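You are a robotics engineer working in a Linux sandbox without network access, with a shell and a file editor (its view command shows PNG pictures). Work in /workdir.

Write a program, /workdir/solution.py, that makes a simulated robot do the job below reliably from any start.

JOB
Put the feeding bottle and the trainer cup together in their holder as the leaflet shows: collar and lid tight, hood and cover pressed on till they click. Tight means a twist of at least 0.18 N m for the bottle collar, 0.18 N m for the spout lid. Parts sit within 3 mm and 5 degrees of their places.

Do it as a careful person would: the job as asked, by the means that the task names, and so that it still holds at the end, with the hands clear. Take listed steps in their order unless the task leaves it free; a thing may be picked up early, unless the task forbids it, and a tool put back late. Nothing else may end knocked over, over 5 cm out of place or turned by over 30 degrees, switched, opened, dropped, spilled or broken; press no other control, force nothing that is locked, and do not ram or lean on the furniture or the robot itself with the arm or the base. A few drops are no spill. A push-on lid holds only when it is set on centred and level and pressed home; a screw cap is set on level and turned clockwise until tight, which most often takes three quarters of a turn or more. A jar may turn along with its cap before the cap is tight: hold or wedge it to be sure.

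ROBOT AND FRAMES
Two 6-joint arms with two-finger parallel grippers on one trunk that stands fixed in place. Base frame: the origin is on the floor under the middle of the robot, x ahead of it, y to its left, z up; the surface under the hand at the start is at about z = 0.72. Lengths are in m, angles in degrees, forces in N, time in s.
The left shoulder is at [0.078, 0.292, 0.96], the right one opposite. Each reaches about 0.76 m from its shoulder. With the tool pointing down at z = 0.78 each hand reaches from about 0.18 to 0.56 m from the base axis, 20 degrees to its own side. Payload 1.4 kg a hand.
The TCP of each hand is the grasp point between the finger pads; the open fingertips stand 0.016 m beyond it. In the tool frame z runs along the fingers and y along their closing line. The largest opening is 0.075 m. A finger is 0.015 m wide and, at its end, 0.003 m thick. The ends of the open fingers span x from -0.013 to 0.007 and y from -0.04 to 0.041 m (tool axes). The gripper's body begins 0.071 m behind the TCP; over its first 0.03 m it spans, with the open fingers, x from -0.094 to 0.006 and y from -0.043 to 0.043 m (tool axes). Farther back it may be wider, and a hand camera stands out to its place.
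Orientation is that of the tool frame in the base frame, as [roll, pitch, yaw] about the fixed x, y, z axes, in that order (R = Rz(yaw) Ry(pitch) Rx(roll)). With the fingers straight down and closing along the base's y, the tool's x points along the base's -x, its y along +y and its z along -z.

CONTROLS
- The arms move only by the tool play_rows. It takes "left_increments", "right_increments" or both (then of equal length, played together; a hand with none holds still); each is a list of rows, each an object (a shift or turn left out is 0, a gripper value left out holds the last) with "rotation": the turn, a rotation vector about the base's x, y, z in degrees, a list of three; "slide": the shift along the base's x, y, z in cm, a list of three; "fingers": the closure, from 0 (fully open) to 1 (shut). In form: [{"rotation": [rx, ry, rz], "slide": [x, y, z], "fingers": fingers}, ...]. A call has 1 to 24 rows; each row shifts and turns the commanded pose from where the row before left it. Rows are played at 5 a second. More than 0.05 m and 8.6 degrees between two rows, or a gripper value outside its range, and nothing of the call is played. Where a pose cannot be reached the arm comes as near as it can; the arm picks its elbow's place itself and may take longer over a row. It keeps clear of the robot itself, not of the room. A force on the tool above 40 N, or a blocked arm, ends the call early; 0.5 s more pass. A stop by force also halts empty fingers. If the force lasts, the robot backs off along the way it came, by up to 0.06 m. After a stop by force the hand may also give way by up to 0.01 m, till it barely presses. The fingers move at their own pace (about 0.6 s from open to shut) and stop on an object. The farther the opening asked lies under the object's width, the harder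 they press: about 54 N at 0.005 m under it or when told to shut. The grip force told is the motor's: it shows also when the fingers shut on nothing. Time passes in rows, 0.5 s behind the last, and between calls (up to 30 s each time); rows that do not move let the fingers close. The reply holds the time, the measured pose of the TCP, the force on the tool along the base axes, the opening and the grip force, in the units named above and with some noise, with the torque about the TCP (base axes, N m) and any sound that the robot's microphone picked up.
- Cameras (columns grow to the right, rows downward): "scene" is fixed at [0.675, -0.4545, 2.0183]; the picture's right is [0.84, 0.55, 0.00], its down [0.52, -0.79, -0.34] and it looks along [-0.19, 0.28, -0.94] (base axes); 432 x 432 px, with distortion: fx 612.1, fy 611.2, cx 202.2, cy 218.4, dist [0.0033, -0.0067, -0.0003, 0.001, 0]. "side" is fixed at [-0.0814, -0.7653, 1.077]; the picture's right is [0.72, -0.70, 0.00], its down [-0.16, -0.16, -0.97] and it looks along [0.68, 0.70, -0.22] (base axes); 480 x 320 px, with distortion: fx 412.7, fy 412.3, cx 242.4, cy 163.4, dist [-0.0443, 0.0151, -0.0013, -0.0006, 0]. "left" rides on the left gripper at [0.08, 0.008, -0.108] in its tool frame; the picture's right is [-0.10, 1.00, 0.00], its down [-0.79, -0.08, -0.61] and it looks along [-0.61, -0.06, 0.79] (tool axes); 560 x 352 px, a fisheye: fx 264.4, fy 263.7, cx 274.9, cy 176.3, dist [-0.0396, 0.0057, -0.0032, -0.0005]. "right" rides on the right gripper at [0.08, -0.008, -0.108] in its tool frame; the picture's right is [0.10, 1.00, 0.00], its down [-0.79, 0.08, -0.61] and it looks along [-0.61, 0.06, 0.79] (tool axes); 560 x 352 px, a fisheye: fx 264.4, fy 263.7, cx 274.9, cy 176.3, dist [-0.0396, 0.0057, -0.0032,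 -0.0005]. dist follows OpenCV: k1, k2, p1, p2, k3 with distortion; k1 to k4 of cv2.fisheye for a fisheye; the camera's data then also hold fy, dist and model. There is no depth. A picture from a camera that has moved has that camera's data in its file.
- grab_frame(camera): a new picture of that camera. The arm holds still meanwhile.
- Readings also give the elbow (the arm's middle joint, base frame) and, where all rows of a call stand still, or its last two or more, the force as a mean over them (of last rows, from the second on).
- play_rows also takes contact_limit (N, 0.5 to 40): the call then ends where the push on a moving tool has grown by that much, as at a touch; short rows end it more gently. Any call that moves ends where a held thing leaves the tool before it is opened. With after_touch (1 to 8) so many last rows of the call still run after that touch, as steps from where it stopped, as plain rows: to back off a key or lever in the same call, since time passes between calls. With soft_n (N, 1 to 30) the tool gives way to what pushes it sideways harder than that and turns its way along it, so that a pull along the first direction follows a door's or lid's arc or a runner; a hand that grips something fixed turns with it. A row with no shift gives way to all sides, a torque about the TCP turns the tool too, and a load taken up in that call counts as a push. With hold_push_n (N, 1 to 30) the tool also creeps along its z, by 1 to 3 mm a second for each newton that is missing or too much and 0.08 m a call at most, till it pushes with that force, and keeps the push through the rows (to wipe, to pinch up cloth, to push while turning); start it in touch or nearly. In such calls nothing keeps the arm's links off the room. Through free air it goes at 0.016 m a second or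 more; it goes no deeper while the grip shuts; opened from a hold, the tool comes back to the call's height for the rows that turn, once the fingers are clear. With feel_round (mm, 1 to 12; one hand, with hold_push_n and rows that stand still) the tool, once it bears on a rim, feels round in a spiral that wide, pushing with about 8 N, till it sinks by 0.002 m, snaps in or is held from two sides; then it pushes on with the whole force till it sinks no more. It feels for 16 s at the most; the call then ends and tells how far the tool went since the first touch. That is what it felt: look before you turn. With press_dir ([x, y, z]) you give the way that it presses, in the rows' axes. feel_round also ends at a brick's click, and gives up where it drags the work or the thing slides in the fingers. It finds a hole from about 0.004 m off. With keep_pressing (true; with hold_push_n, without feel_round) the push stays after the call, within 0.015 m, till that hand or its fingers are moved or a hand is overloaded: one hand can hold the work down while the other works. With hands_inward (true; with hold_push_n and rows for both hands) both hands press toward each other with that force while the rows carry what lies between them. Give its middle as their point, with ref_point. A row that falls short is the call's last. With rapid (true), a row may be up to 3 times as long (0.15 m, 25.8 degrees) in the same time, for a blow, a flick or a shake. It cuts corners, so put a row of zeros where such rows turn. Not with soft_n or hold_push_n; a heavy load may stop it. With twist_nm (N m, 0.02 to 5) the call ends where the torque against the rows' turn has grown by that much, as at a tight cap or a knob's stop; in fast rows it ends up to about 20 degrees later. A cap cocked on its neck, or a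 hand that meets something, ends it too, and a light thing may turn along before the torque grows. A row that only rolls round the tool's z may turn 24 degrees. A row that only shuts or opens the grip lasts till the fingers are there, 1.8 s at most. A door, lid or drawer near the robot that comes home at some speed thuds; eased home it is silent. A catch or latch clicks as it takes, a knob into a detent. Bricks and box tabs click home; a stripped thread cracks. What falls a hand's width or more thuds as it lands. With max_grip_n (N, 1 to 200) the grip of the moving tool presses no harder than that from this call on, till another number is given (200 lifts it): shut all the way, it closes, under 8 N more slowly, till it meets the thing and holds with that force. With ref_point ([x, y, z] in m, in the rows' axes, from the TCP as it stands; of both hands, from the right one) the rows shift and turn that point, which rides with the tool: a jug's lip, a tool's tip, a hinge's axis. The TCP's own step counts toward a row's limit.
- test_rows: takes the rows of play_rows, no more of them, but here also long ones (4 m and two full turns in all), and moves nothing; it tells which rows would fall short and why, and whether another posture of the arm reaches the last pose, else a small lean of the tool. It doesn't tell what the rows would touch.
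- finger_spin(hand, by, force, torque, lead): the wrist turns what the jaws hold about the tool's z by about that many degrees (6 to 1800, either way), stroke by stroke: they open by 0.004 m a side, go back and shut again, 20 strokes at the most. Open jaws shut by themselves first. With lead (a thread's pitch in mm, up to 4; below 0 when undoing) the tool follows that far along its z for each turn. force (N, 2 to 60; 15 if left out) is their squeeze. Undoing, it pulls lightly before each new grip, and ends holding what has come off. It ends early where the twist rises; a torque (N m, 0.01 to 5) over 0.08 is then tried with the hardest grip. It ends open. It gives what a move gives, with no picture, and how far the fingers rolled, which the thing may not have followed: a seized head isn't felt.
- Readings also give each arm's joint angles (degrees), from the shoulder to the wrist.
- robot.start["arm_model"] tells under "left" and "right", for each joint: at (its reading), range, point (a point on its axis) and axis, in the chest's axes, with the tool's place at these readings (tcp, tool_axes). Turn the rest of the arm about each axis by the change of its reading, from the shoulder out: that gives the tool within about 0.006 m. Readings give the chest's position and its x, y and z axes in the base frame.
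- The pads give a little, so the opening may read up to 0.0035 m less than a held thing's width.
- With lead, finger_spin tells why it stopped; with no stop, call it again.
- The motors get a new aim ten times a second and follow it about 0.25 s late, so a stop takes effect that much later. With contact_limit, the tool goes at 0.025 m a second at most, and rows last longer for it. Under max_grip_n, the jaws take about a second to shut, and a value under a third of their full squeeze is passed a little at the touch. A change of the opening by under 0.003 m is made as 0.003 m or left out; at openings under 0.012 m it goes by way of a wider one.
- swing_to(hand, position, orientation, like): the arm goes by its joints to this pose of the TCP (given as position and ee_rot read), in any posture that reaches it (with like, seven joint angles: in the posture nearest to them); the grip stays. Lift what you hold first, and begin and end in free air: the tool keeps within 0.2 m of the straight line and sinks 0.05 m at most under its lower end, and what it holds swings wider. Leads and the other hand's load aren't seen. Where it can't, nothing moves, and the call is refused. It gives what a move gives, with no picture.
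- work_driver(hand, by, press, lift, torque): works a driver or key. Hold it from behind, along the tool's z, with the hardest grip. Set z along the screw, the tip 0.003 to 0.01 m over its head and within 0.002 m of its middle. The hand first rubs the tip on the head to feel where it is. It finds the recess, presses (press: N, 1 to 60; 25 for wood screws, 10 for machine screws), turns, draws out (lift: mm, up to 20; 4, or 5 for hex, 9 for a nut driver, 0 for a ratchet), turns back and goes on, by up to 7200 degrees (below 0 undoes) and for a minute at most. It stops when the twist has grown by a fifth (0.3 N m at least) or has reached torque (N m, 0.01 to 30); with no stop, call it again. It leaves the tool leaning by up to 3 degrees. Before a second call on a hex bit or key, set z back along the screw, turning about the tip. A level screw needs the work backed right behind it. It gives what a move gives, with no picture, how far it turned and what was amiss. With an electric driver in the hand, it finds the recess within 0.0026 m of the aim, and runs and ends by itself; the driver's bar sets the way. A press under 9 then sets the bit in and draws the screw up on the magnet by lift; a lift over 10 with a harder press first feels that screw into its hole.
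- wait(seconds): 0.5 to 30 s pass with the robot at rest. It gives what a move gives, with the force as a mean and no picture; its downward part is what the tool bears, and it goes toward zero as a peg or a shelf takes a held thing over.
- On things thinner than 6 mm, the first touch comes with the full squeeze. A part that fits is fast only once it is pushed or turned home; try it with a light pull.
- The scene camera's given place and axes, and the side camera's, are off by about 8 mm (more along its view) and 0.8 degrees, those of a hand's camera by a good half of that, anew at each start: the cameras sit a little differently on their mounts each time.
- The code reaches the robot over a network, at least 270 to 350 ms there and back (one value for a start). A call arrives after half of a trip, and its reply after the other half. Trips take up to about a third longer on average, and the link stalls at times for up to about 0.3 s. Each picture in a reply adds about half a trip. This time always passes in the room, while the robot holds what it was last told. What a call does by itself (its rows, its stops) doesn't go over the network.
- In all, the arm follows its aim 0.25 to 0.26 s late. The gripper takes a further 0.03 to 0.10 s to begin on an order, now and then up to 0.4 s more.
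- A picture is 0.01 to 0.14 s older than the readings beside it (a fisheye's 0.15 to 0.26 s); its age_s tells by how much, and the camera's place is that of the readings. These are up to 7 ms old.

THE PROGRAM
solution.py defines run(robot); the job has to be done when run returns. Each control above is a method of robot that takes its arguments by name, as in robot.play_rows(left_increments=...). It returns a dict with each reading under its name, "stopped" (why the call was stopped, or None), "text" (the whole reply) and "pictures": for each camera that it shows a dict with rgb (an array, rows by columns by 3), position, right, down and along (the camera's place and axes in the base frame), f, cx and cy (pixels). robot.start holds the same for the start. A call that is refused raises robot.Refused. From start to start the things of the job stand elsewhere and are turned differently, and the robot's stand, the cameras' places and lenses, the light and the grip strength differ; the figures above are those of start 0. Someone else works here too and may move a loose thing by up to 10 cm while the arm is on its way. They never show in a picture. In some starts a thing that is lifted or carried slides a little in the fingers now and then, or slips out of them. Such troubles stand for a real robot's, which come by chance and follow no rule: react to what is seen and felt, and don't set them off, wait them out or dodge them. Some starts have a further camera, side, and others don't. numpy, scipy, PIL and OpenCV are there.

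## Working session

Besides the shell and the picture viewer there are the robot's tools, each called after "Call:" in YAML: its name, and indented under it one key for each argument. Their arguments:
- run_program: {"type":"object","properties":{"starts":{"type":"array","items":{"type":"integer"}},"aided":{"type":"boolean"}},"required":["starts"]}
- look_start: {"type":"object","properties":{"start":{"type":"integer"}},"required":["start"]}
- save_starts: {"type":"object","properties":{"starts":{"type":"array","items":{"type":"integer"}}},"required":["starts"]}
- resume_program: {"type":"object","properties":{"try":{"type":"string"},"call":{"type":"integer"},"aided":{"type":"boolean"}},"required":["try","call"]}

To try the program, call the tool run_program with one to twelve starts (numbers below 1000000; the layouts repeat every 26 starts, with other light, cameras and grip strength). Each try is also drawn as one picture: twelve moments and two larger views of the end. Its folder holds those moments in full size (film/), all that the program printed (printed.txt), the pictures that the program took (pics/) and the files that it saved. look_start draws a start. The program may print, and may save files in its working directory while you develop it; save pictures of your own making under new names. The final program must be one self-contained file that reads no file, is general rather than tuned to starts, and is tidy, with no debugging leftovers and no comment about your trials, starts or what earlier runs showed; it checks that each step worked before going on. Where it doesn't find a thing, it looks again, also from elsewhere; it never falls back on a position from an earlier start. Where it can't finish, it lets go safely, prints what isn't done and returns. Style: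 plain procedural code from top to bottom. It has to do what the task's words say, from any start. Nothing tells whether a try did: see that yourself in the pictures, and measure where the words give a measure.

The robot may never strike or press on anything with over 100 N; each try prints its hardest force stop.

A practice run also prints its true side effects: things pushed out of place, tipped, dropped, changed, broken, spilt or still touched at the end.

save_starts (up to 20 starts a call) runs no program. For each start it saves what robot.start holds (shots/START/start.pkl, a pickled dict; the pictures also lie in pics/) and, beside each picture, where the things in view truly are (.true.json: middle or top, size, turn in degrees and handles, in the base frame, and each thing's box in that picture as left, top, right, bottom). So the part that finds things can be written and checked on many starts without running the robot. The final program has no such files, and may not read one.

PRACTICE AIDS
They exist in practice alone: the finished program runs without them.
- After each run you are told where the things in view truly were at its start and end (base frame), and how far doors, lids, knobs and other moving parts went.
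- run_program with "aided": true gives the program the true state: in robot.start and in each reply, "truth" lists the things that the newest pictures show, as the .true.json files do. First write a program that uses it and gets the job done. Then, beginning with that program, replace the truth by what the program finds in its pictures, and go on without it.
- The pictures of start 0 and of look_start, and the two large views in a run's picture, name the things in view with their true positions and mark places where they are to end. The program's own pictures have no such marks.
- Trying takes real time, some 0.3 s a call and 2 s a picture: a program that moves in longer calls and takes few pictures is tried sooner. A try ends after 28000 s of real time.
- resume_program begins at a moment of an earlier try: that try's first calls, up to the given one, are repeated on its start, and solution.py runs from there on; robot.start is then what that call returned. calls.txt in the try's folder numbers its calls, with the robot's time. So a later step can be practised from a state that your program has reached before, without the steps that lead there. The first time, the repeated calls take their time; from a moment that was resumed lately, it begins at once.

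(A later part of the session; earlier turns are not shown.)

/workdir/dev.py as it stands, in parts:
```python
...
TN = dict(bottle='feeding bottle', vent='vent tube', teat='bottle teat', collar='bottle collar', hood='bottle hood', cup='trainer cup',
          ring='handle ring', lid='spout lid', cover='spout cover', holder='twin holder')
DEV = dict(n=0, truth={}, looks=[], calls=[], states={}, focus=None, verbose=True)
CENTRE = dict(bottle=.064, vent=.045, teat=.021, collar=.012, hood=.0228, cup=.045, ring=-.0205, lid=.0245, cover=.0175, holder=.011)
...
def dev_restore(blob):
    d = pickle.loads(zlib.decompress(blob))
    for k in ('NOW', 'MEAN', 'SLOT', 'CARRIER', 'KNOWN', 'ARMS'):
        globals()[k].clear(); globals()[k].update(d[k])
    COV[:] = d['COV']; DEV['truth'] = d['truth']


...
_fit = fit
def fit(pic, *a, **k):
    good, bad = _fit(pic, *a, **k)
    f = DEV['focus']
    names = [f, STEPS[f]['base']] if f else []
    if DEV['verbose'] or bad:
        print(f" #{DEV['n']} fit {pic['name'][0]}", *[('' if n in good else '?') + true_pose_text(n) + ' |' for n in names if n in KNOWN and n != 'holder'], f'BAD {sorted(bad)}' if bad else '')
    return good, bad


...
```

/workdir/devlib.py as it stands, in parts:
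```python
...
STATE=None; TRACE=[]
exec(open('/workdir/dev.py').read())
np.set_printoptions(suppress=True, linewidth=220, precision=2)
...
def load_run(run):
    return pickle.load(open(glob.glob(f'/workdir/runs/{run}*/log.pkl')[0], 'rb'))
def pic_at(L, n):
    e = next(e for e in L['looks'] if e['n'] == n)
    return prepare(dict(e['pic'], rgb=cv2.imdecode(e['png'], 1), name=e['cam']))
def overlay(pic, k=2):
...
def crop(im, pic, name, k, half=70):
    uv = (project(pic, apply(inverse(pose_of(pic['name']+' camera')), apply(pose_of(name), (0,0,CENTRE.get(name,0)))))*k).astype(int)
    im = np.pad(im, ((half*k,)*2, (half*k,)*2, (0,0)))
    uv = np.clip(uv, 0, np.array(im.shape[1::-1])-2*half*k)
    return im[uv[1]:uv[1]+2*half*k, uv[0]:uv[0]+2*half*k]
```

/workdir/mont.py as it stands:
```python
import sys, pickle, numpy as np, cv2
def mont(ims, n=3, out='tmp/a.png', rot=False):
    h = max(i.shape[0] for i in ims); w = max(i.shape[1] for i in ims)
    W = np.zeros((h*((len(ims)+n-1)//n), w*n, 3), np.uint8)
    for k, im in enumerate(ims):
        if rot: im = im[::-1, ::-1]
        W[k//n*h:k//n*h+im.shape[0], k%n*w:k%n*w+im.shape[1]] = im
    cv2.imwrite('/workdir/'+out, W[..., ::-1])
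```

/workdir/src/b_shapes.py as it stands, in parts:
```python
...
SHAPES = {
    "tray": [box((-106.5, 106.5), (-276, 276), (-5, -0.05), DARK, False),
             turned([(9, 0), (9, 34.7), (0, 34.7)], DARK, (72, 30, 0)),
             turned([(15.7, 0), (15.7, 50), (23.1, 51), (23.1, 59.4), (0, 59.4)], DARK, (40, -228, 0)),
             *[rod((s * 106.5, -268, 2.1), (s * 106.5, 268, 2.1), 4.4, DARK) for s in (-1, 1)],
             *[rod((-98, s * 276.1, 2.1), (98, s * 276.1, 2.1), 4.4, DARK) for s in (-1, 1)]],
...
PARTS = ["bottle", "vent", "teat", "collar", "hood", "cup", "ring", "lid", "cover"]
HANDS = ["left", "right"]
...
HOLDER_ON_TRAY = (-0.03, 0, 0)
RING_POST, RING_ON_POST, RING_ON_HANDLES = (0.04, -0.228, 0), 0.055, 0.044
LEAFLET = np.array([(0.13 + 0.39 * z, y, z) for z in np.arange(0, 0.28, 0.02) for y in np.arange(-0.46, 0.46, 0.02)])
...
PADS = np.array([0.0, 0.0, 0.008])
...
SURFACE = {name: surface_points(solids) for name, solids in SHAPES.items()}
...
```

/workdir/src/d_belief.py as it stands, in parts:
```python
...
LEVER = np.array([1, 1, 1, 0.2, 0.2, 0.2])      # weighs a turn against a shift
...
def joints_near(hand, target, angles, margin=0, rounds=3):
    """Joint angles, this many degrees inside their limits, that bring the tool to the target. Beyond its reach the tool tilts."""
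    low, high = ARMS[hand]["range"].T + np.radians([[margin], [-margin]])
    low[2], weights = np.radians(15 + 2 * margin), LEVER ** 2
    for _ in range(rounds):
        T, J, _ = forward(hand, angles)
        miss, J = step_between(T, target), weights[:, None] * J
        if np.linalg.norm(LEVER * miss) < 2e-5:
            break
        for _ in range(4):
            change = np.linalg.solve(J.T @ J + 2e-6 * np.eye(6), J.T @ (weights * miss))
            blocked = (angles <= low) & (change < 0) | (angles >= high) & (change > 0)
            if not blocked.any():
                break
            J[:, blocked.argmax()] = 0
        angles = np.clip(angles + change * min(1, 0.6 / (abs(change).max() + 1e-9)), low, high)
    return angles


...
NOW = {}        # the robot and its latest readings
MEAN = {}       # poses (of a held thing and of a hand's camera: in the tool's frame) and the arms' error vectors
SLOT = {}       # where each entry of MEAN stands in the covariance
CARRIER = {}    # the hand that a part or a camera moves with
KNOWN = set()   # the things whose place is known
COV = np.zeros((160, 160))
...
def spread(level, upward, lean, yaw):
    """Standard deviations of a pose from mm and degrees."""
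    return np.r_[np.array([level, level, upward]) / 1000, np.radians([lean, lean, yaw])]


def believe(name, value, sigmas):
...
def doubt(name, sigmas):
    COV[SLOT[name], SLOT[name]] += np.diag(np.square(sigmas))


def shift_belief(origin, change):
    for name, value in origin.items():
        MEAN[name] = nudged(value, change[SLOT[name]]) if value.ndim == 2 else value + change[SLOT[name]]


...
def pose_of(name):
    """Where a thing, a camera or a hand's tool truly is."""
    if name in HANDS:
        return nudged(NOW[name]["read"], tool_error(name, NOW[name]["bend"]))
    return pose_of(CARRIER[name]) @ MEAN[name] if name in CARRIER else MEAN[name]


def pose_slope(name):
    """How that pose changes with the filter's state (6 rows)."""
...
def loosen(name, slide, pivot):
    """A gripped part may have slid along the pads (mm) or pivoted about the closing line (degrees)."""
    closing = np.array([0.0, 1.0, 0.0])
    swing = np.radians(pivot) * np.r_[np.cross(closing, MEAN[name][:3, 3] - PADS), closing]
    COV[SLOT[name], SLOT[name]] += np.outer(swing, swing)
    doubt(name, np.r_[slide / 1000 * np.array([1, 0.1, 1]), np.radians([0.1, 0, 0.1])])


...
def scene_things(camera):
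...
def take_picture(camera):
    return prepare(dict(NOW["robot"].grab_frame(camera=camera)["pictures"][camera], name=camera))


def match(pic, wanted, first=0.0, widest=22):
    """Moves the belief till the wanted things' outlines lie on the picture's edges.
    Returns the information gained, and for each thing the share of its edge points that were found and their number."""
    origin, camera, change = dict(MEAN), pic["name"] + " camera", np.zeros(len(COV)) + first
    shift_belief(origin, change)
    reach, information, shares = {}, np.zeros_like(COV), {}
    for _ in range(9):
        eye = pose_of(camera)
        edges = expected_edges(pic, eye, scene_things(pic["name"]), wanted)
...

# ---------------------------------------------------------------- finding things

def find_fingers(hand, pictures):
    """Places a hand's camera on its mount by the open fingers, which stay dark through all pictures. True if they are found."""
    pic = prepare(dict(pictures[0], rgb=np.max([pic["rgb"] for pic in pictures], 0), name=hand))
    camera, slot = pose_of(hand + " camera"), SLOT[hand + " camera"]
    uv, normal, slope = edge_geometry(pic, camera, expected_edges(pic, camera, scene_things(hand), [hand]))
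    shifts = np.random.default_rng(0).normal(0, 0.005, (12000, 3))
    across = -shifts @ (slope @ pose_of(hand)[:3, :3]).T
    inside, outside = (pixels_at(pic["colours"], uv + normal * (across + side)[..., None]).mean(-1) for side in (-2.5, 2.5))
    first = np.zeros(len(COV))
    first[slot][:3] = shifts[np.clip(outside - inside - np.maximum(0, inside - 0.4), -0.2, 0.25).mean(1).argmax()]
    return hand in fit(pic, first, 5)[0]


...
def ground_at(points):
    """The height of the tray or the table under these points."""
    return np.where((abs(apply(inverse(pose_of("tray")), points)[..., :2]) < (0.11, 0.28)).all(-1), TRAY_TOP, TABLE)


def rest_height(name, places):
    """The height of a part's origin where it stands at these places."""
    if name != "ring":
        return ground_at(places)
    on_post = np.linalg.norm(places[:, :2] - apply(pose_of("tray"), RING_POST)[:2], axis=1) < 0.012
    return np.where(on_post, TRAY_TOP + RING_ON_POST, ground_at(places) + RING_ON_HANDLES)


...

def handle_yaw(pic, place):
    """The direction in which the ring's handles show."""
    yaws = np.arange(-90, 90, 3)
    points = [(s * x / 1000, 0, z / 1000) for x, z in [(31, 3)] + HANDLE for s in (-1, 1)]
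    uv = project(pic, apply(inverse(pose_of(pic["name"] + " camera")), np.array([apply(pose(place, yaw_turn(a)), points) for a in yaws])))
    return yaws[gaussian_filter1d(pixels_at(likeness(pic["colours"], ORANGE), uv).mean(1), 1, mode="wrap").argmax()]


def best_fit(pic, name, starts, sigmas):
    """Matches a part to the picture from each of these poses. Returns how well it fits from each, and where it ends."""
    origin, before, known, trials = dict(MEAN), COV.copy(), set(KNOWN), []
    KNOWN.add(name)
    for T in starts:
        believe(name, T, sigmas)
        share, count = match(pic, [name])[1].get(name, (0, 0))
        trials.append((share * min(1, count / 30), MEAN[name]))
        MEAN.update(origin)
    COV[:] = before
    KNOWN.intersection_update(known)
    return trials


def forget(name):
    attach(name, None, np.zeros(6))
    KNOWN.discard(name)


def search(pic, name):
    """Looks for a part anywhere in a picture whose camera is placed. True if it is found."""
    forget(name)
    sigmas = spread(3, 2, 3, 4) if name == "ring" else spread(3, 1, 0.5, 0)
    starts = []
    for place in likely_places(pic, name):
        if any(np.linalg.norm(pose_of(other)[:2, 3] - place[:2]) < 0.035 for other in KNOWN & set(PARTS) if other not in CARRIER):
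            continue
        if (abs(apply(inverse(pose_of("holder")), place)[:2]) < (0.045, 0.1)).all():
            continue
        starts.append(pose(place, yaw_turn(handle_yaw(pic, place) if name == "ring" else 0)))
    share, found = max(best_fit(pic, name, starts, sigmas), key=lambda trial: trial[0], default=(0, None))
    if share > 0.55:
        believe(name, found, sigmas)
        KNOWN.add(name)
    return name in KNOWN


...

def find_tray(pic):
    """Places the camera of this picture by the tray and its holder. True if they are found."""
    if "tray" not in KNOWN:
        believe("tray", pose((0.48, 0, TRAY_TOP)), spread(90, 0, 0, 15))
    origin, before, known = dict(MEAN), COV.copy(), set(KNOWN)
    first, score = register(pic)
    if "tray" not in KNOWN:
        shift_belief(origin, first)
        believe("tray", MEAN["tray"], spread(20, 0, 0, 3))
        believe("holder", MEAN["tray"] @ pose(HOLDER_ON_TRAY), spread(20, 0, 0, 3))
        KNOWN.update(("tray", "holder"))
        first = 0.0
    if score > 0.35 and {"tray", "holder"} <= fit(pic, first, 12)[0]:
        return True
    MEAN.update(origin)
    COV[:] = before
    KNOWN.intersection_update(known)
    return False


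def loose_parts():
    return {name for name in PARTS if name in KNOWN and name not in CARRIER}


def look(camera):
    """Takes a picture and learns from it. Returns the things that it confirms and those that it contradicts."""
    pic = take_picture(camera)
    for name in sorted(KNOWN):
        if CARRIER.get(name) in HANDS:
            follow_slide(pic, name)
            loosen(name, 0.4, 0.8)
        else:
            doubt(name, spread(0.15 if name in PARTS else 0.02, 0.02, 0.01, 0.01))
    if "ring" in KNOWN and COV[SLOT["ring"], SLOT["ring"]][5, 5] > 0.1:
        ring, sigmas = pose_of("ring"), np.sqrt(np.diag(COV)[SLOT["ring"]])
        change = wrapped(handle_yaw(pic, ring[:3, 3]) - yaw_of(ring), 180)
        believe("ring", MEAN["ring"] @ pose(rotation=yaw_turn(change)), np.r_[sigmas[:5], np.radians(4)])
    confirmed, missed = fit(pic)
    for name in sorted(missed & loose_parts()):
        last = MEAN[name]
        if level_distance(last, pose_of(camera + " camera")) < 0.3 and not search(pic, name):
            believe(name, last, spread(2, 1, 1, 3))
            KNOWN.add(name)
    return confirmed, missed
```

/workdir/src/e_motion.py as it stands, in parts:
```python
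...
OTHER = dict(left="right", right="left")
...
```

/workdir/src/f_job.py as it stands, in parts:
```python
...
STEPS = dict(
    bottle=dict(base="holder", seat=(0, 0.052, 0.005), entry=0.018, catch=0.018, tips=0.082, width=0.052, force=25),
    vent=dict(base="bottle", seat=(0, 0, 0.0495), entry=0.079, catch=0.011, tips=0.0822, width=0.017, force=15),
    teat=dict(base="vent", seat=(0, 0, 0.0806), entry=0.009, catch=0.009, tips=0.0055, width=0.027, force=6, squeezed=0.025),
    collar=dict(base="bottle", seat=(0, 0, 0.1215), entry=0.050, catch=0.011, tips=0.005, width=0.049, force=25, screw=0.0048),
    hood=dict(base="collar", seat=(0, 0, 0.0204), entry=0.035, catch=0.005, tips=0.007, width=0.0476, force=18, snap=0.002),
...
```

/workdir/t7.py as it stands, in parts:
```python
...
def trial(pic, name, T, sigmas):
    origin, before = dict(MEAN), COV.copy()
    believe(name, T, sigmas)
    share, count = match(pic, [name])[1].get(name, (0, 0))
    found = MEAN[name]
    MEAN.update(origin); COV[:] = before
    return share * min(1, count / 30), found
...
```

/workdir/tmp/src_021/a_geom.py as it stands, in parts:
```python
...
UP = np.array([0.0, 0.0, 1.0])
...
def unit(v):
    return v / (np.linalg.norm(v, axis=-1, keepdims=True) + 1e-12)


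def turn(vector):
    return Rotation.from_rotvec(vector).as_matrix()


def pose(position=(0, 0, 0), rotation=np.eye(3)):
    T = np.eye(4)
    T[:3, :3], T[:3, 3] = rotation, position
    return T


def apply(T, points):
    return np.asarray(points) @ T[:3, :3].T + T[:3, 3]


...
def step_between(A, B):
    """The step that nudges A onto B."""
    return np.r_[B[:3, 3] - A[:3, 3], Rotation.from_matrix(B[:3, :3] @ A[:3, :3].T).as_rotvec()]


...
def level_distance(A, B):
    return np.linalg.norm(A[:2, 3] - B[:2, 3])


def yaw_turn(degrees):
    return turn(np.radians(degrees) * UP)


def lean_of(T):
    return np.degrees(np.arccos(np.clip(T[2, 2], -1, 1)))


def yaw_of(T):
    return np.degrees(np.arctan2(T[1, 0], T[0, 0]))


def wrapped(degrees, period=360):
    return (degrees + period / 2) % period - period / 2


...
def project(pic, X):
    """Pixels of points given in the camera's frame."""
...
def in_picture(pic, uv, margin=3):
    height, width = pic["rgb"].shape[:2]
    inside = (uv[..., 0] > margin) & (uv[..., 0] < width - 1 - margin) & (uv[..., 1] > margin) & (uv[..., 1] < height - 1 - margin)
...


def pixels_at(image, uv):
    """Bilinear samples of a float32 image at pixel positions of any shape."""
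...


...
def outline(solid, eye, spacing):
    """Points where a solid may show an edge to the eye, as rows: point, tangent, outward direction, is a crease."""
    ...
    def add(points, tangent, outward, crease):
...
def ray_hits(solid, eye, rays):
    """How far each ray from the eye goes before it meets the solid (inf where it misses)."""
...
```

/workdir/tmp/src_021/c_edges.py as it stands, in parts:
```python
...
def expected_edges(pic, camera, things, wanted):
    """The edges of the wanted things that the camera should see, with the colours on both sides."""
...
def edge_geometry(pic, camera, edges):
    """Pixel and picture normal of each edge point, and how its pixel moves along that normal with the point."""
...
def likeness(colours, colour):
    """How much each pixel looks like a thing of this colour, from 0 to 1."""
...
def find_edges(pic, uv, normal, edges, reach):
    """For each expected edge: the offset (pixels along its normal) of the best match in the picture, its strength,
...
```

View /workdir/tmp/a.png

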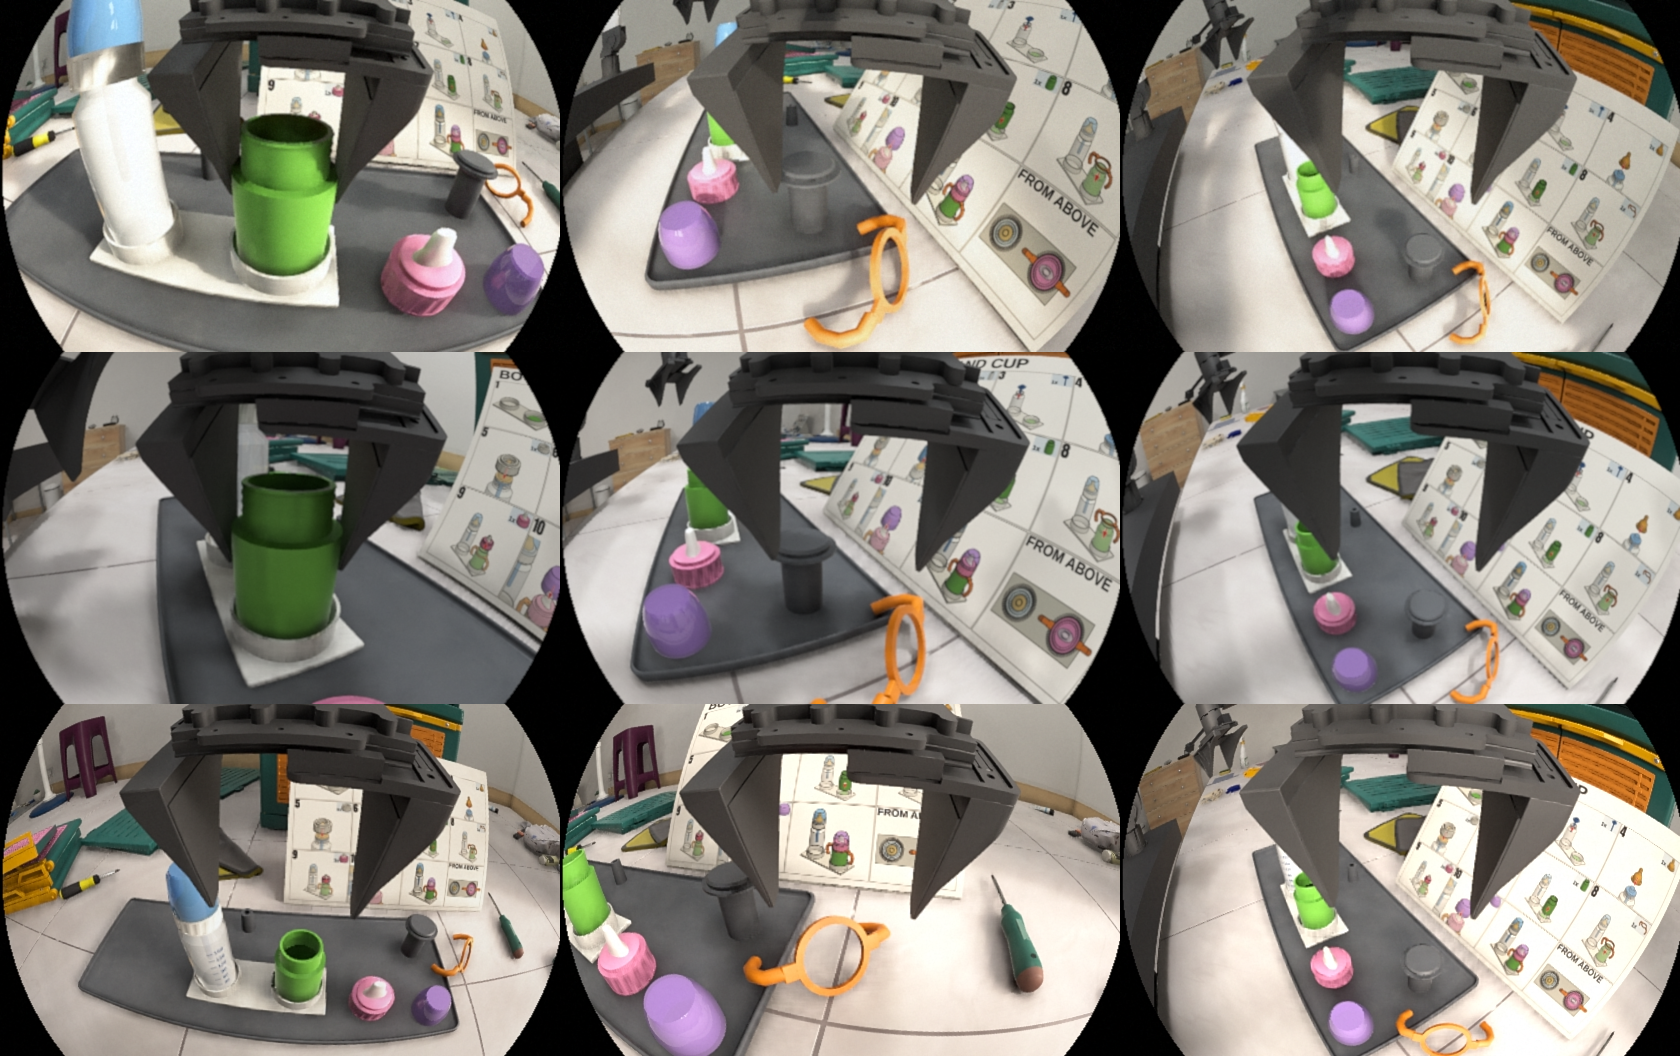

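```bash
cd /workdir && rm -rf tmp/src_022 && cp -r src tmp/src_022 && cat > /tmp/ed1.py <<'E'
import re
p='/workdir/src/d_belief.py'; s=open(p).read()
s = s.replace("low[2], weights = np.radians(15 + 2 * margin), LEVER ** 2", "low[2], weights = np.radians(10 + 4.5 * margin), LEVER ** 2")
s = s.replace('''"""Joint angles, this many degrees inside their limits, that bring the tool to the target. Beyond its reach the tool tilts."""''',
 '''"""Joint angles that bring the tool to the target, this many degrees inside their limits and with the elbow well bent."""''')
a = s.index('def match(pic'); b = s.index('# ---------------------------------------------------------------- finding things')
s = s[:a] + '''def measure(pic, wanted, reach, widest):
    """Seeks the wanted things' edge points in a picture. Returns for each its thing, how its pixel moves with the state,
    how far it was sought, where it was found and how strongly, how much it counts, and whether the colours fit."""
    camera = pic["name"] + " camera"
    eye = pose_of(camera)
    edges = expected_edges(pic, eye, scene_things(pic["name"]), [name for name in wanted if name in SHAPES or name == pic["name"]])
    if len(edges["points"]) < 5:
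        return None
    uv, normal, slope = edge_geometry(pic, eye, edges)
    J = -np.c_[slope, np.cross(edges["points"] - eye[:3, 3], slope)] @ pose_slope(camera)
    width, weight = np.zeros(len(uv)), np.zeros(len(uv))
    for name in np.unique(edges["name"]):
        rows, key = edges["name"] == name, (camera, name)
        J[rows] += np.c_[slope[rows], np.cross(edges["points"][rows] - pose_of(name)[:3, 3], slope[rows])] @ pose_slope(name)
        unsure = np.sqrt(((J[rows] @ COV) * J[rows]).sum(1).max())
        reach[key] = max(2, 0.6 * reach[key]) if key in reach else np.clip(2.5 * unsure + 1.5, 3.3, widest)
        width[rows], weight[rows] = reach[key], 1 / max(2, rows.sum() / 25)
    offset, strength, colour_fits = find_edges(pic, uv, normal, edges, width)
    sure = np.where(np.linalg.norm(edges["contrast"], axis=1) > 0.12, 1, 0.35)
    return edges["name"], J, width, offset, strength, sure, weight, colour_fits


def match(pics, wanted, first=0.0, widest=22):
    """Moves the belief till the wanted things' outlines lie on the pictures' edges.
    Returns the information gained, and for each thing the share of its edge points that were found and their number."""
    origin, change = dict(MEAN), np.zeros(len(COV)) + first
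    shift_belief(origin, change)
    reach, information, shares = {}, np.zeros_like(COV), {}
    for _ in range(9):
        measured = [rows for rows in (measure(pic, wanted, reach, widest) for pic in pics) if rows]
        if not measured:
            break
        names, J, width, left, strength, sure, weight, colour_fits = map(np.concatenate, zip(*measured))
        weight *= sure * np.clip((strength - 0.015) / 0.05, 0, 1) / (width / 5) ** 2
        offset = left + J @ change
        for scale in (0.8, 0.4, 0.25):
            robust = weight / (1 + (left / (scale * width)) ** 2)
            information = J.T @ (robust[:, None] * J)
            change = COV @ np.linalg.solve(np.eye(len(COV)) + information @ COV, J.T @ (robust * offset))
            left = offset - J @ change
        shift_belief(origin, change)
        found = (abs(left) < 0.9) & (strength > 0.03) | colour_fits
        shares = {name: (np.average(found, weights=sure * (names == name)), (names == name).sum()) for name in wanted if name in names}
        if width.max() <= 2:
            break
    return information, shares


def fit(pics, wanted, first=0.0, widest=22):
    """Updates the belief from pictures. Returns those of the wanted things that they confirm, and those that they contradict."""
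    origin, wanted, missed = dict(MEAN), sorted(wanted), set()
    for _ in range(3):
        information, shares = match(pics, wanted, first, widest)
        poor = {name for name, (share, _) in shares.items() if share < 0.4}
        missed |= {name for name in poor if shares[name][1] >= 30}
        if not poor:
            COV[:] = COV @ np.linalg.inv(np.eye(len(COV)) + information @ COV)
            COV[:] = (COV + COV.T) / 2
            return {name for name, (share, count) in shares.items() if share > 0.5 and count >= 20}, missed
        MEAN.update(origin)
        wanted = [name for name in wanted if name not in poor]
    return set(), missed


''' + s[b:]
s = s.replace("return hand in fit(pic, first, 5)[0]", "return hand in fit([pic], [hand], first, 5)[0]")
s = s.replace('''{"tray", "holder"} <= fit(pic, first, 12)[0]''', '''{"tray", "holder"} <= fit([pic], KNOWN | set(HANDS), first, 12)[0]''')

a = s.index('def rest_height'); b = s.index('def handle_yaw')
s = s[:a] + '''def rest_pose(name, lean):
    """A part as it stands or lies at the origin, tipped about the x axis by this many degrees."""
    R = turn(np.radians([lean, 0, 0]))
    surface = SURFACE[name] @ R.T
    return pose((0, -surface[:, 1].mean() * (lean > 0), -surface[:, 2].min() if lean or name == "ring" else 0), R)


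def silhouette(solid, T, eye, depth):
    """Thirty points just inside the outline of a solid placed at T, followed by thirty just outside."""
    eye = apply(inverse(T), eye)
    rows = outline(solid, eye, 0.004)
    across = unit(np.cross(rows[:, :3] - eye, rows[:, 3:6]))
    across *= np.sign((across * rows[:, 6:9]).sum(1))[:, None] * depth
    rim = np.flatnonzero(~np.isfinite(ray_hits(solid, eye, unit(rows[:, :3] + across - eye))))
    chosen = rim[np.linspace(0, len(rim) - 1, 30).astype(int)]
    return apply(T, np.r_[rows[chosen, :3] - across[chosen], rows[chosen, :3] + across[chosen]])


def likely_poses(pic, name, lean):
    """Poses on a grid round the tray in which the outline and colour of a part with this lean suit the picture best."""
    camera, solid = pose_of(pic["name"] + " camera"), SHAPES[name][0]
    xs, ys = np.arange(-0.25, 0.13, 0.004), np.arange(-0.42, 0.42, 0.004)
    places = apply(pose_of("tray"), np.stack(np.meshgrid(xs, ys, [0], indexing="ij"), -1).reshape(-1, 3))
    places[:, 2] = ground_at(places)
    if name == "ring" and not lean:
        places[np.linalg.norm(places - apply(pose_of("tray"), RING_POST), axis=1) < 0.012, 2] += RING_POST_LIFT
    rests = [pose(rotation=yaw_turn(heading)) @ rest_pose(name, lean) for heading in (range(0, 360, 12) if lean % 180 else [0])]
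    to_eye = camera[:3, 3] - places
    distance, bearings = np.hypot(to_eye[:, 0], to_eye[:, 1]), turn(np.arctan2(to_eye[:, 1], to_eye[:, 0])[:, None] * UP)
    neutral, score = np.ptp(solid["colour"]) < 0.1, np.zeros((len(places), len(rests)))
    features = np.dstack([likeness(pic["colours"], solid["colour"]), pic["colours"].mean(2)])
    middles = project(pic, apply(inverse(camera), places + 0.02 * UP))
    visible = in_picture(pic, middles) & (distance < 0.35) & (pixels_at(maximum_filter(features[..., 0], 90), middles) > 0.5)
    for band in np.unique(np.round(distance[visible] / 0.05)):
        cells = np.flatnonzero(visible & (np.round(distance / 0.05) == band))
        eye = np.array([distance[cells].mean(), 0, to_eye[cells, 2].mean()])
        for column, rest in enumerate(rests):
            points = silhouette(solid, rest, eye, 0.0015 if name == "ring" else 0.0028)
            uv = project(pic, apply(inverse(camera), points @ bearings[cells].transpose(0, 2, 1) + places[cells, None]))
            inside, outside = np.split(pixels_at(features, uv), 2, axis=1)
            drop = inside - outside
            evidence = inside[..., 0] * np.clip(abs(drop[..., 1]) / 0.12, 0, 1) if neutral else drop[..., 0]
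            score[cells, column] = (evidence * in_picture(pic, uv[:, :30])).mean(1)
    peak = score == maximum_filter(score.reshape(len(xs), len(ys), -1), (7, 7, 3), mode="wrap").reshape(score.shape)
    best = sorted(np.argwhere(peak & (score > 0.25)), key=lambda at: -score[tuple(at)])[:8 if lean % 180 else 4]
    return [pose(places[cell], bearings[cell]) @ rests[column] for cell, column in best]


''' + s[b:]
s = s.replace('''def best_fit(pic, name, starts, sigmas):
    """Matches a part to the picture from''', '''def best_fit(pics, name, starts, sigmas):
    """Matches a part to the pictures from''').replace("match(pic, [name])[1]", "match(pics, [name])[1]")
a = s.index('def search(pic'); b = s.index('def find_tray')
s = s[:a] + '''def search(pic, name, leans=(0,)):
    """Looks for a part, resting with one of these leans, anywhere in a picture whose camera is placed. True if it is found."""
    forget(name)
    trials = []
    for lean in leans:
        sigmas = spread(4, 3, 6, 7) if lean % 180 else spread(3, 2, 3, 4) if name == "ring" else spread(3, 1, 0.5, 0)
        starts = []
        for T in likely_poses(pic, name, lean):
            taken = any(level_distance(pose_of(other), T) < 0.035 for other in loose_parts())
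            if not taken and (lean or (abs(apply(inverse(pose_of("holder")), T[:3, 3])[:2]) > (0.045, 0.1)).any()):
                starts.append(pose(T[:3, 3], yaw_turn(handle_yaw(pic, T[:3, 3]))) if name == "ring" and not lean else T)
        trials += [(share - 0.08 * (lean > 0), T, sigmas) for share, T in best_fit([pic], name, starts, sigmas)]
    share, found, sigmas = max(trials, key=lambda trial: trial[0], default=(0, None, None))
    if share > 0.55:
        believe(name, found, sigmas)
        KNOWN.add(name)
    return name in KNOWN


def follow_slide(pics, name):
    """Finds a held part again if it has slid down or swung round in the fingers."""
    down, sigmas = -pose_of(CARRIER[name])[2, :3] * (1, 0, 1), np.r_[0.002, 0.0004, 0.002, np.radians([0.5, 4, 0.5])]
    unmoved = best_fit(pics, name, [MEAN[name]], sigmas)[0][0]
    if unmoved < 0.7:
        swings = [pose(PADS, turn(np.radians([0, angle, 0]))) @ pose(-PADS) for angle in (0, -14, 14)]
        starts = [swing @ pose(slide * down) @ MEAN[name] for swing in swings for slide in (0, 0.008, 0.016, 0.024)]
        share, found = max(best_fit(pics, name, starts, sigmas), key=lambda trial: trial[0])
        if share > max(0.6, unmoved + 0.15):
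            print('NOTE slide', name, len(pics), '%.2f %.2f' % (unmoved, share), step_between(MEAN[name], found) * [1e3, 1e3, 1e3, 57, 57, 57])
            believe(name, found, sigmas)


''' + s[b:]
a = s.index('def look(camera)')
s = s[:a] + '''def look(*hands):
    """Takes a picture with each of these hands' cameras and learns from them. Returns the things that they confirm."""
    pics = [take_picture(hand) for hand in hands]
    held = {name for name in KNOWN if CARRIER.get(name) in HANDS}
    for name in KNOWN - held:
        doubt(name, spread(0.2 if name in PARTS else 0.02, 0.02, 0.01, 0.01))
    if "ring" in KNOWN and COV[SLOT["ring"], SLOT["ring"]][5, 5] > 0.1:
        ring, sigmas = pose_of("ring"), np.sqrt(np.diag(COV)[SLOT["ring"]])
        change = wrapped(handle_yaw(pics[0], ring[:3, 3]) - yaw_of(ring), 180)
        believe("ring", MEAN["ring"] @ pose(rotation=yaw_turn(change)), np.r_[sigmas[:5], np.radians(4)])
    confirmed, missed = fit(pics, KNOWN - held | set(hands))
    for name in held:
        follow_slide(pics, name)
        loosen(name, 0.4, 0.8)
        confirmed |= fit(pics, [name])[0]
    for name in sorted(missed & loose_parts()):
        last = MEAN[name]
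        if level_distance(last, pose_of(hands[0] + " camera")) < 0.3 and not search(pics[0], name):
            believe(name, last, spread(2, 1, 1, 3))
            KNOWN.add(name)
    return confirmed
'''
open(p,'w').write(s)
p='/workdir/src/b_shapes.py'; s=open(p).read()
s = s.replace("RING_POST, RING_ON_POST, RING_ON_HANDLES = (0.04, -0.228, 0), 0.055, 0.044",
 "RING_POST, RING_POST_LIFT = (0.04, -0.228, 0), 0.011     # on its post the ring is this much higher than on its handles\n"
 "LEANS = dict(bottle=(0, 90, 180), vent=(0, 80), teat=(0, 108), collar=(0, 90, 180), hood=(0, 98, 180), cup=(0, 90, 180), ring=(0, 63, 180),\n"
 "             lid=(0, 90, 127), cover=(0, 100, 180))      # the angles at which each part can come to rest")
open(p,'w').write(s)
p='/workdir/dev.py'; s=open(p).read()
s = s.replace("def fit(pic, *a, **k):\n    good, bad = _fit(pic, *a, **k)", "def fit(pics, wanted, *a, **k):\n    good, bad = _fit(pics, wanted, *a, **k)")
s = s.replace("""    if DEV['verbose'] or bad:
        print(f" #{DEV['n']} fit {pic['name'][0]}", *[""", """    names = [n for n in names if n in wanted]
    if DEV['verbose'] and names or bad:
        print(f" #{DEV['n']} fit {''.join(p['name'][0] for p in pics)}", *[""")
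open(p,'w').write(s)
E
python3 /tmp/ed1.py && cat > t15.py <<'E'
# replay of in-hand double looks with the joint fit
from devlib import *
import io, contextlib
class Fake:
    def __init__(s, L, n): s.L, s.n = L, n
    def grab_frame(s, camera):
        e = next(e for e in s.L['looks'] if e['n'] == s.n); s.n += 1
        assert e['cam'] == camera
        return dict(pictures={camera: dict(e['pic'], rgb=cv2.imdecode(e['png'], 1))})
def errs(name, T):
    def e(n):
        return apply(pose_of(n), (0, 0, CENTRE[n])) - T[TN[n]]['centre']
    b = STEPS[name]['base']
    return np.r_[(e(name) - e(b)) * 1000, lean_of(pose_of(name)) - T[TN[name]].get('tilt', 0)]
DEV['verbose'] = False
res = {}
for run in sys.argv[1:]:
    L = load_run(run); looks = {e['n']: e for e in L['looks']}
    for n, e in looks.items():
        if n+1 in looks and n+2 in looks and n-1 not in looks and looks[n+1]['cam'] != e['cam']:
            dev_restore(L['states'][n+2]); held = [p for p in PARTS if CARRIER.get(p) == e['cam']]
            if not held: continue
            name = held[0]; T = {t['name']: t for k in (n, n+1) for t in looks[k]['truth']}
            if TN[name] not in T or TN[STEPS[name]['base']] not in T: continue
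            old = errs(name, T)
            dev_restore(L['states'][n-1]); NOW['robot'] = Fake(L, n)
            buf = io.StringIO()
            with contextlib.redirect_stdout(buf): seen = name in look(e['cam'], OTHER[e['cam']])
            new = errs(name, T); res.setdefault(name, []).append(np.r_[old, new])
            notes = [l for l in buf.getvalue().splitlines() if 'NOTE' in l]
            if not seen or notes or abs(new).max() > 3: print(run, n, name, 'seen' if seen else 'UNSEEN', 'tilt', T[TN[name]].get('tilt'), 'old', old.round(1), 'new', new.round(1), *notes)
for name, r in res.items():
    r = np.array(r); print(name, len(r), 'rms old', np.sqrt((r[:, :4]**2).mean(0)), 'new', np.sqrt((r[:, 4:]**2).mean(0)), 'mean new', r[:, 4:].mean(0))
E
(time python3 t15.py 022_start17 022_start1 022_start3 022_start8 022_start13) > tmp/o1.txt 2>&1 &
(python3 t15.py 022_start14 022_start2 022_start6 021_start10 022_start9) > tmp/o2.txt 2>&1; wait; cat tmp/o1.txt tmp/o2.txt | cut -c1-220
```

```text
022_start17 41 bottle UNSEEN tilt 8 old [-5.3  2.3  0.1 -3.1] new [-3.5  1.5 -0.4 -7.3]
022_start1 41 bottle UNSEEN tilt 8 old [-5.3  2.3  0.1 -3.1] new [-3.5  1.5 -0.4 -7.3]
022_start3 214 collar seen tilt 7 old [ 0.1  0.   0.8 -0.7] new [-0.4  0.1  0.8 -4.3]
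022_start3 224 collar seen tilt 7 old [-0.   0.   0.8 -0.2] new [-0.1 -0.   0.8 -4.7]
022_start8 213 collar seen tilt 1 old [ -0.6   0.4 -23.7  -0.7] new [-0.4  0.3 -0.7  4.5]
022_start8 217 collar UNSEEN tilt 1 old [ -1.    0.4 -38.9  -0.8] new [ -0.7   0.2 -23.5  -0.9]
022_start13 46 bottle seen tilt 2 old [-1.2  0.8 -5.  -1.6] new [-0.8  0.6 -5.1 -1.1]
022_start13 55 bottle seen tilt 1 old [-1.1  1.  -4.1  0.1] new [-0.4  0.7 -4.4 -0.7]
022_start13 235 collar seen tilt 7 old [-0.9  0.2  0.4 -6.2] new [-0.8  0.2  0.5 -5.4]
022_start13 244 collar UNSEEN tilt 6 old [  0.6  -0.7 -24.9  -4.6] new [ 0.1 -0.6 -0.6 -3.8] NOTE slide collar 2 0.48 0.64 [ 0.49 -0.01 -0.28 -0.01  5.72  0.  ]
022_start13 248 collar UNSEEN tilt 8 old [ -3.7   2.7 -45.    7.8] new [ -0.3   0.1 -25.1  -7.7]
bottle 16 rms old [2.38 1.13 2.17 3.33] new [1.32 0.75 1.84 2.63] mean new [-0.75  0.61 -0.69 -0.97]
vent 15 rms old [2.03 1.95 1.18 1.79] new [0.86 0.78 0.92 1.12] mean new [ 0.52 -0.44 -0.83 -0.75]
teat 16 rms old [0.81 0.64 0.75 0.66] new [0.65 0.7  0.76 0.7 ] mean new [-0.42 -0.16 -0.34 -0.15]
collar 23 rms old [ 0.93  0.66 14.33  3.49] new [0.4  0.37 7.2  2.8 ] mean new [-0.16 -0.17 -1.81 -1.33]
hood 15 rms old [0.91 0.62 0.42 1.04] new [0.65 0.57 0.54 0.79] mean new [-0.39  0.43 -0.33 -0.64]
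cup 12 rms old [0.65 0.52 0.41 0.4 ] new [0.59 0.55 0.45 0.44] mean new [ 0.45  0.21 -0.05  0.23]
ring 12 rms old [0.51 0.36 0.32 0.26] new [0.56 0.41 0.32 0.26] mean new [0.36 0.26 0.22 0.24]
lid 8 rms old [0.61 0.3  0.44 0.29] new [0.49 0.36 0.52 0.3 ] mean new [-0.18  0.1  -0.38  0.23]
cover 10 rms old [0.54 0.6  0.45 1.1 ] new [0.41 0.36 0.45 0.64] mean new [-0.01  0.11  0.25 -0.45]

real	9m18.434s
user	9m15.520s
sys	0m0.653s
022_start14 34 bottle UNSEEN tilt 1 old [ 0.9 -0.1  6.5  0.8] new [ 0.7  0.1  4.  -0.1]
022_start14 39 bottle UNSEEN tilt 2 old [ 0.6  0.5  7.2 -0.9] new [ 0.5  0.7  7.2 -0.8]
022_start14 46 bottle UNSEEN tilt 1 old [-0.2  0.4  7.6  1. ] new [ 0.5 -0.   7.1 -0.2]
022_start14 50 bottle UNSEEN tilt 1 old [-0.6  0.5  7.6  2.6] new [0.5 0.1 7.6 0.1]
022_start14 221 collar UNSEEN tilt 1 old [ -9.4   5.6 -38.3  18.9] new [  0.4  -0.  -25.4  -0.5]
022_start2 107 vent seen tilt 7 old [ 1.8 -1.4 -1.6 -3.9] new [ 2.3 -1.5 -1.7 -4.9]
022_start2 114 vent seen tilt 4 old [ 4.8 -1.4 -2.5  0.3] new [ 3.7 -1.1 -2.5 -1.5]
022_start2 118 vent seen tilt 8 old [ 5.  -1.4 -2.4 -7.3] new [ 4.8 -1.4 -2.4 -7.4]
022_start2 355 hood seen tilt 2 old [ 2.6 -1.1 -0.3 -1.3] new [ 4.2 -1.7 -0.8 -1.9]
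022_start9 196 collar seen tilt 0 old [-0.3 -0.2 -0.1  6.5] new [ 0.  -0.5 -0.2  5.4]
022_start9 204 collar seen tilt 6 old [ 0.1  0.6 -0.2 -5.9] new [ 0.2  0.5 -0.3 -5.6]
022_start9 213 collar seen tilt 6 old [-0.2  0.6 -0.  -5.6] new [ 0.   0.5 -0.4 -5.7]
022_start9 217 collar seen tilt 7 old [-0.4  0.7 -0.  -6.1] new [-0.2  0.5 -0.1 -5.8]
022_start9 668 cover seen tilt 0 old [ 0.3 -0.1  0.5  0.8] new [-0.4 -0.4  0.3  4. ]
bottle 16 rms old [0.99 0.65 3.68 1.52] new [0.72 0.67 3.38 0.63] mean new [ 0.38  0.57  2.03 -0.07]
vent 27 rms old [1.94 1.01 1.36 2.03] new [1.55 0.78 1.21 2.03] mean new [ 0.93 -0.42 -1.06 -0.95]
teat 16 rms old [0.92 0.57 0.49 0.73] new [0.66 0.46 0.57 0.63] mean new [-0.41  0.31 -0.5  -0.23]
collar 17 rms old [ 2.32  1.42 11.1   5.47] new [0.35 0.36 6.18 2.78] mean new [-0.12  0.11 -1.38 -1.08]
hood 15 rms old [1.02 0.72 0.74 1.37] new [1.23 0.78 0.88 0.98] mean new [ 0.34  0.35 -0.64 -0.29]
cup 12 rms old [0.33 0.6  0.26 0.55] new [0.39 0.6  0.3  0.42] mean new [-0.16  0.47 -0.04  0.36]
ring 10 rms old [0.38 0.4  0.31 0.3 ] new [0.44 0.33 0.3  0.29] mean new [0.24 0.14 0.08 0.24]
lid 8 rms old [0.34 0.57 0.37 0.43] new [0.24 0.64 0.54 0.57] mean new [ 0.01  0.5  -0.52  0.3 ]
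cover 5 rms old [0.41 0.41 0.57 2.  ] new [0.46 0.47 0.37 2.26] mean new [-0.41 -0.41  0.23  0.47]
```

```bash
cd /workdir && python3 - <<'E'
s=open('devlib.py').read()
s=s.replace("glob.glob(f'/workdir/runs/{run}*/log.pkl')[0]", "(glob.glob(f'/workdir/runs/{run}/log.pkl') or glob.glob(f'/workdir/runs/{run}*/log.pkl'))[0]")
open('devlib.py','w').write(s)
E
cat > t16.py <<'E'
# t16 run part half k n... : replay joint look at n,n+1 and draw
from devlib import *
src = open('t15.py').read(); exec(src[src.index('class Fake'):src.index('res = {}')])
name, half, k = sys.argv[1], int(sys.argv[2]), int(sys.argv[3]); ims = []
for a in sys.argv[4:]:
    run, n = a.split(':'); n = int(n); L = load_run(run); looks = {e['n']: e for e in L['looks']}
    dev_restore(L['states'][n-1]); NOW['robot'] = Fake(L, n); h = looks[n]['cam']
    t0 = time.time(); seen = look(h, OTHER[h]); T = {t['name']: t for j in (n, n+1) for t in looks[j]['truth']}
    print(a, name in seen, errs(name, T), T[TN[name]].get('tilt'), '%.1fs' % (time.time()-t0), match([pic_at(L, n)], [name], widest=2)[1], match([pic_at(L, n+1)], [name], widest=2)[1])
    for j in (n, n+1):
        pic = pic_at(L, j)
        for im in (overlay(pic, k), cv2.resize(pic['rgb'], None, fx=k, fy=k, interpolation=cv2.INTER_CUBIC)):
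            ims.append(np.ascontiguousarray(crop(im, pic, name, k, half)[::-1, ::-1]))
mont(ims, 4)
E
python3 t16.py collar 55 4 022_start9:196 022_start9:204 022_start3:214 022_start8:213 | cut -c1-250
```

```text
022_start9:196 True [ 0.02 -0.46 -0.25  5.37] 0 3.2s {'collar': (np.float64(0.6223277909738718), np.int64(177))} {'collar': (np.float64(0.4683544303797467), np.int64(68))}
022_start9:204 True [ 0.17  0.49 -0.26 -5.6 ] 6 0.8s {'collar': (np.float64(0.6905601253427341), np.int64(192))} {'collar': (np.float64(0.4754601226993863), np.int64(69))}
022_start3:214 True [-0.39  0.14  0.83 -4.3 ] 7 0.7s {'collar': (np.float64(0.641272498953537), np.int64(189))} {'collar': (np.float64(0.6972477064220184), np.int64(70))}
022_start8:213 True [-0.44  0.32 -0.67  4.53] 1 2.9s {'collar': (np.float64(0.5417369308600337), np.int64(168))} {'collar': (np.float64(0.3130434782608696), np.int64(67))}
```

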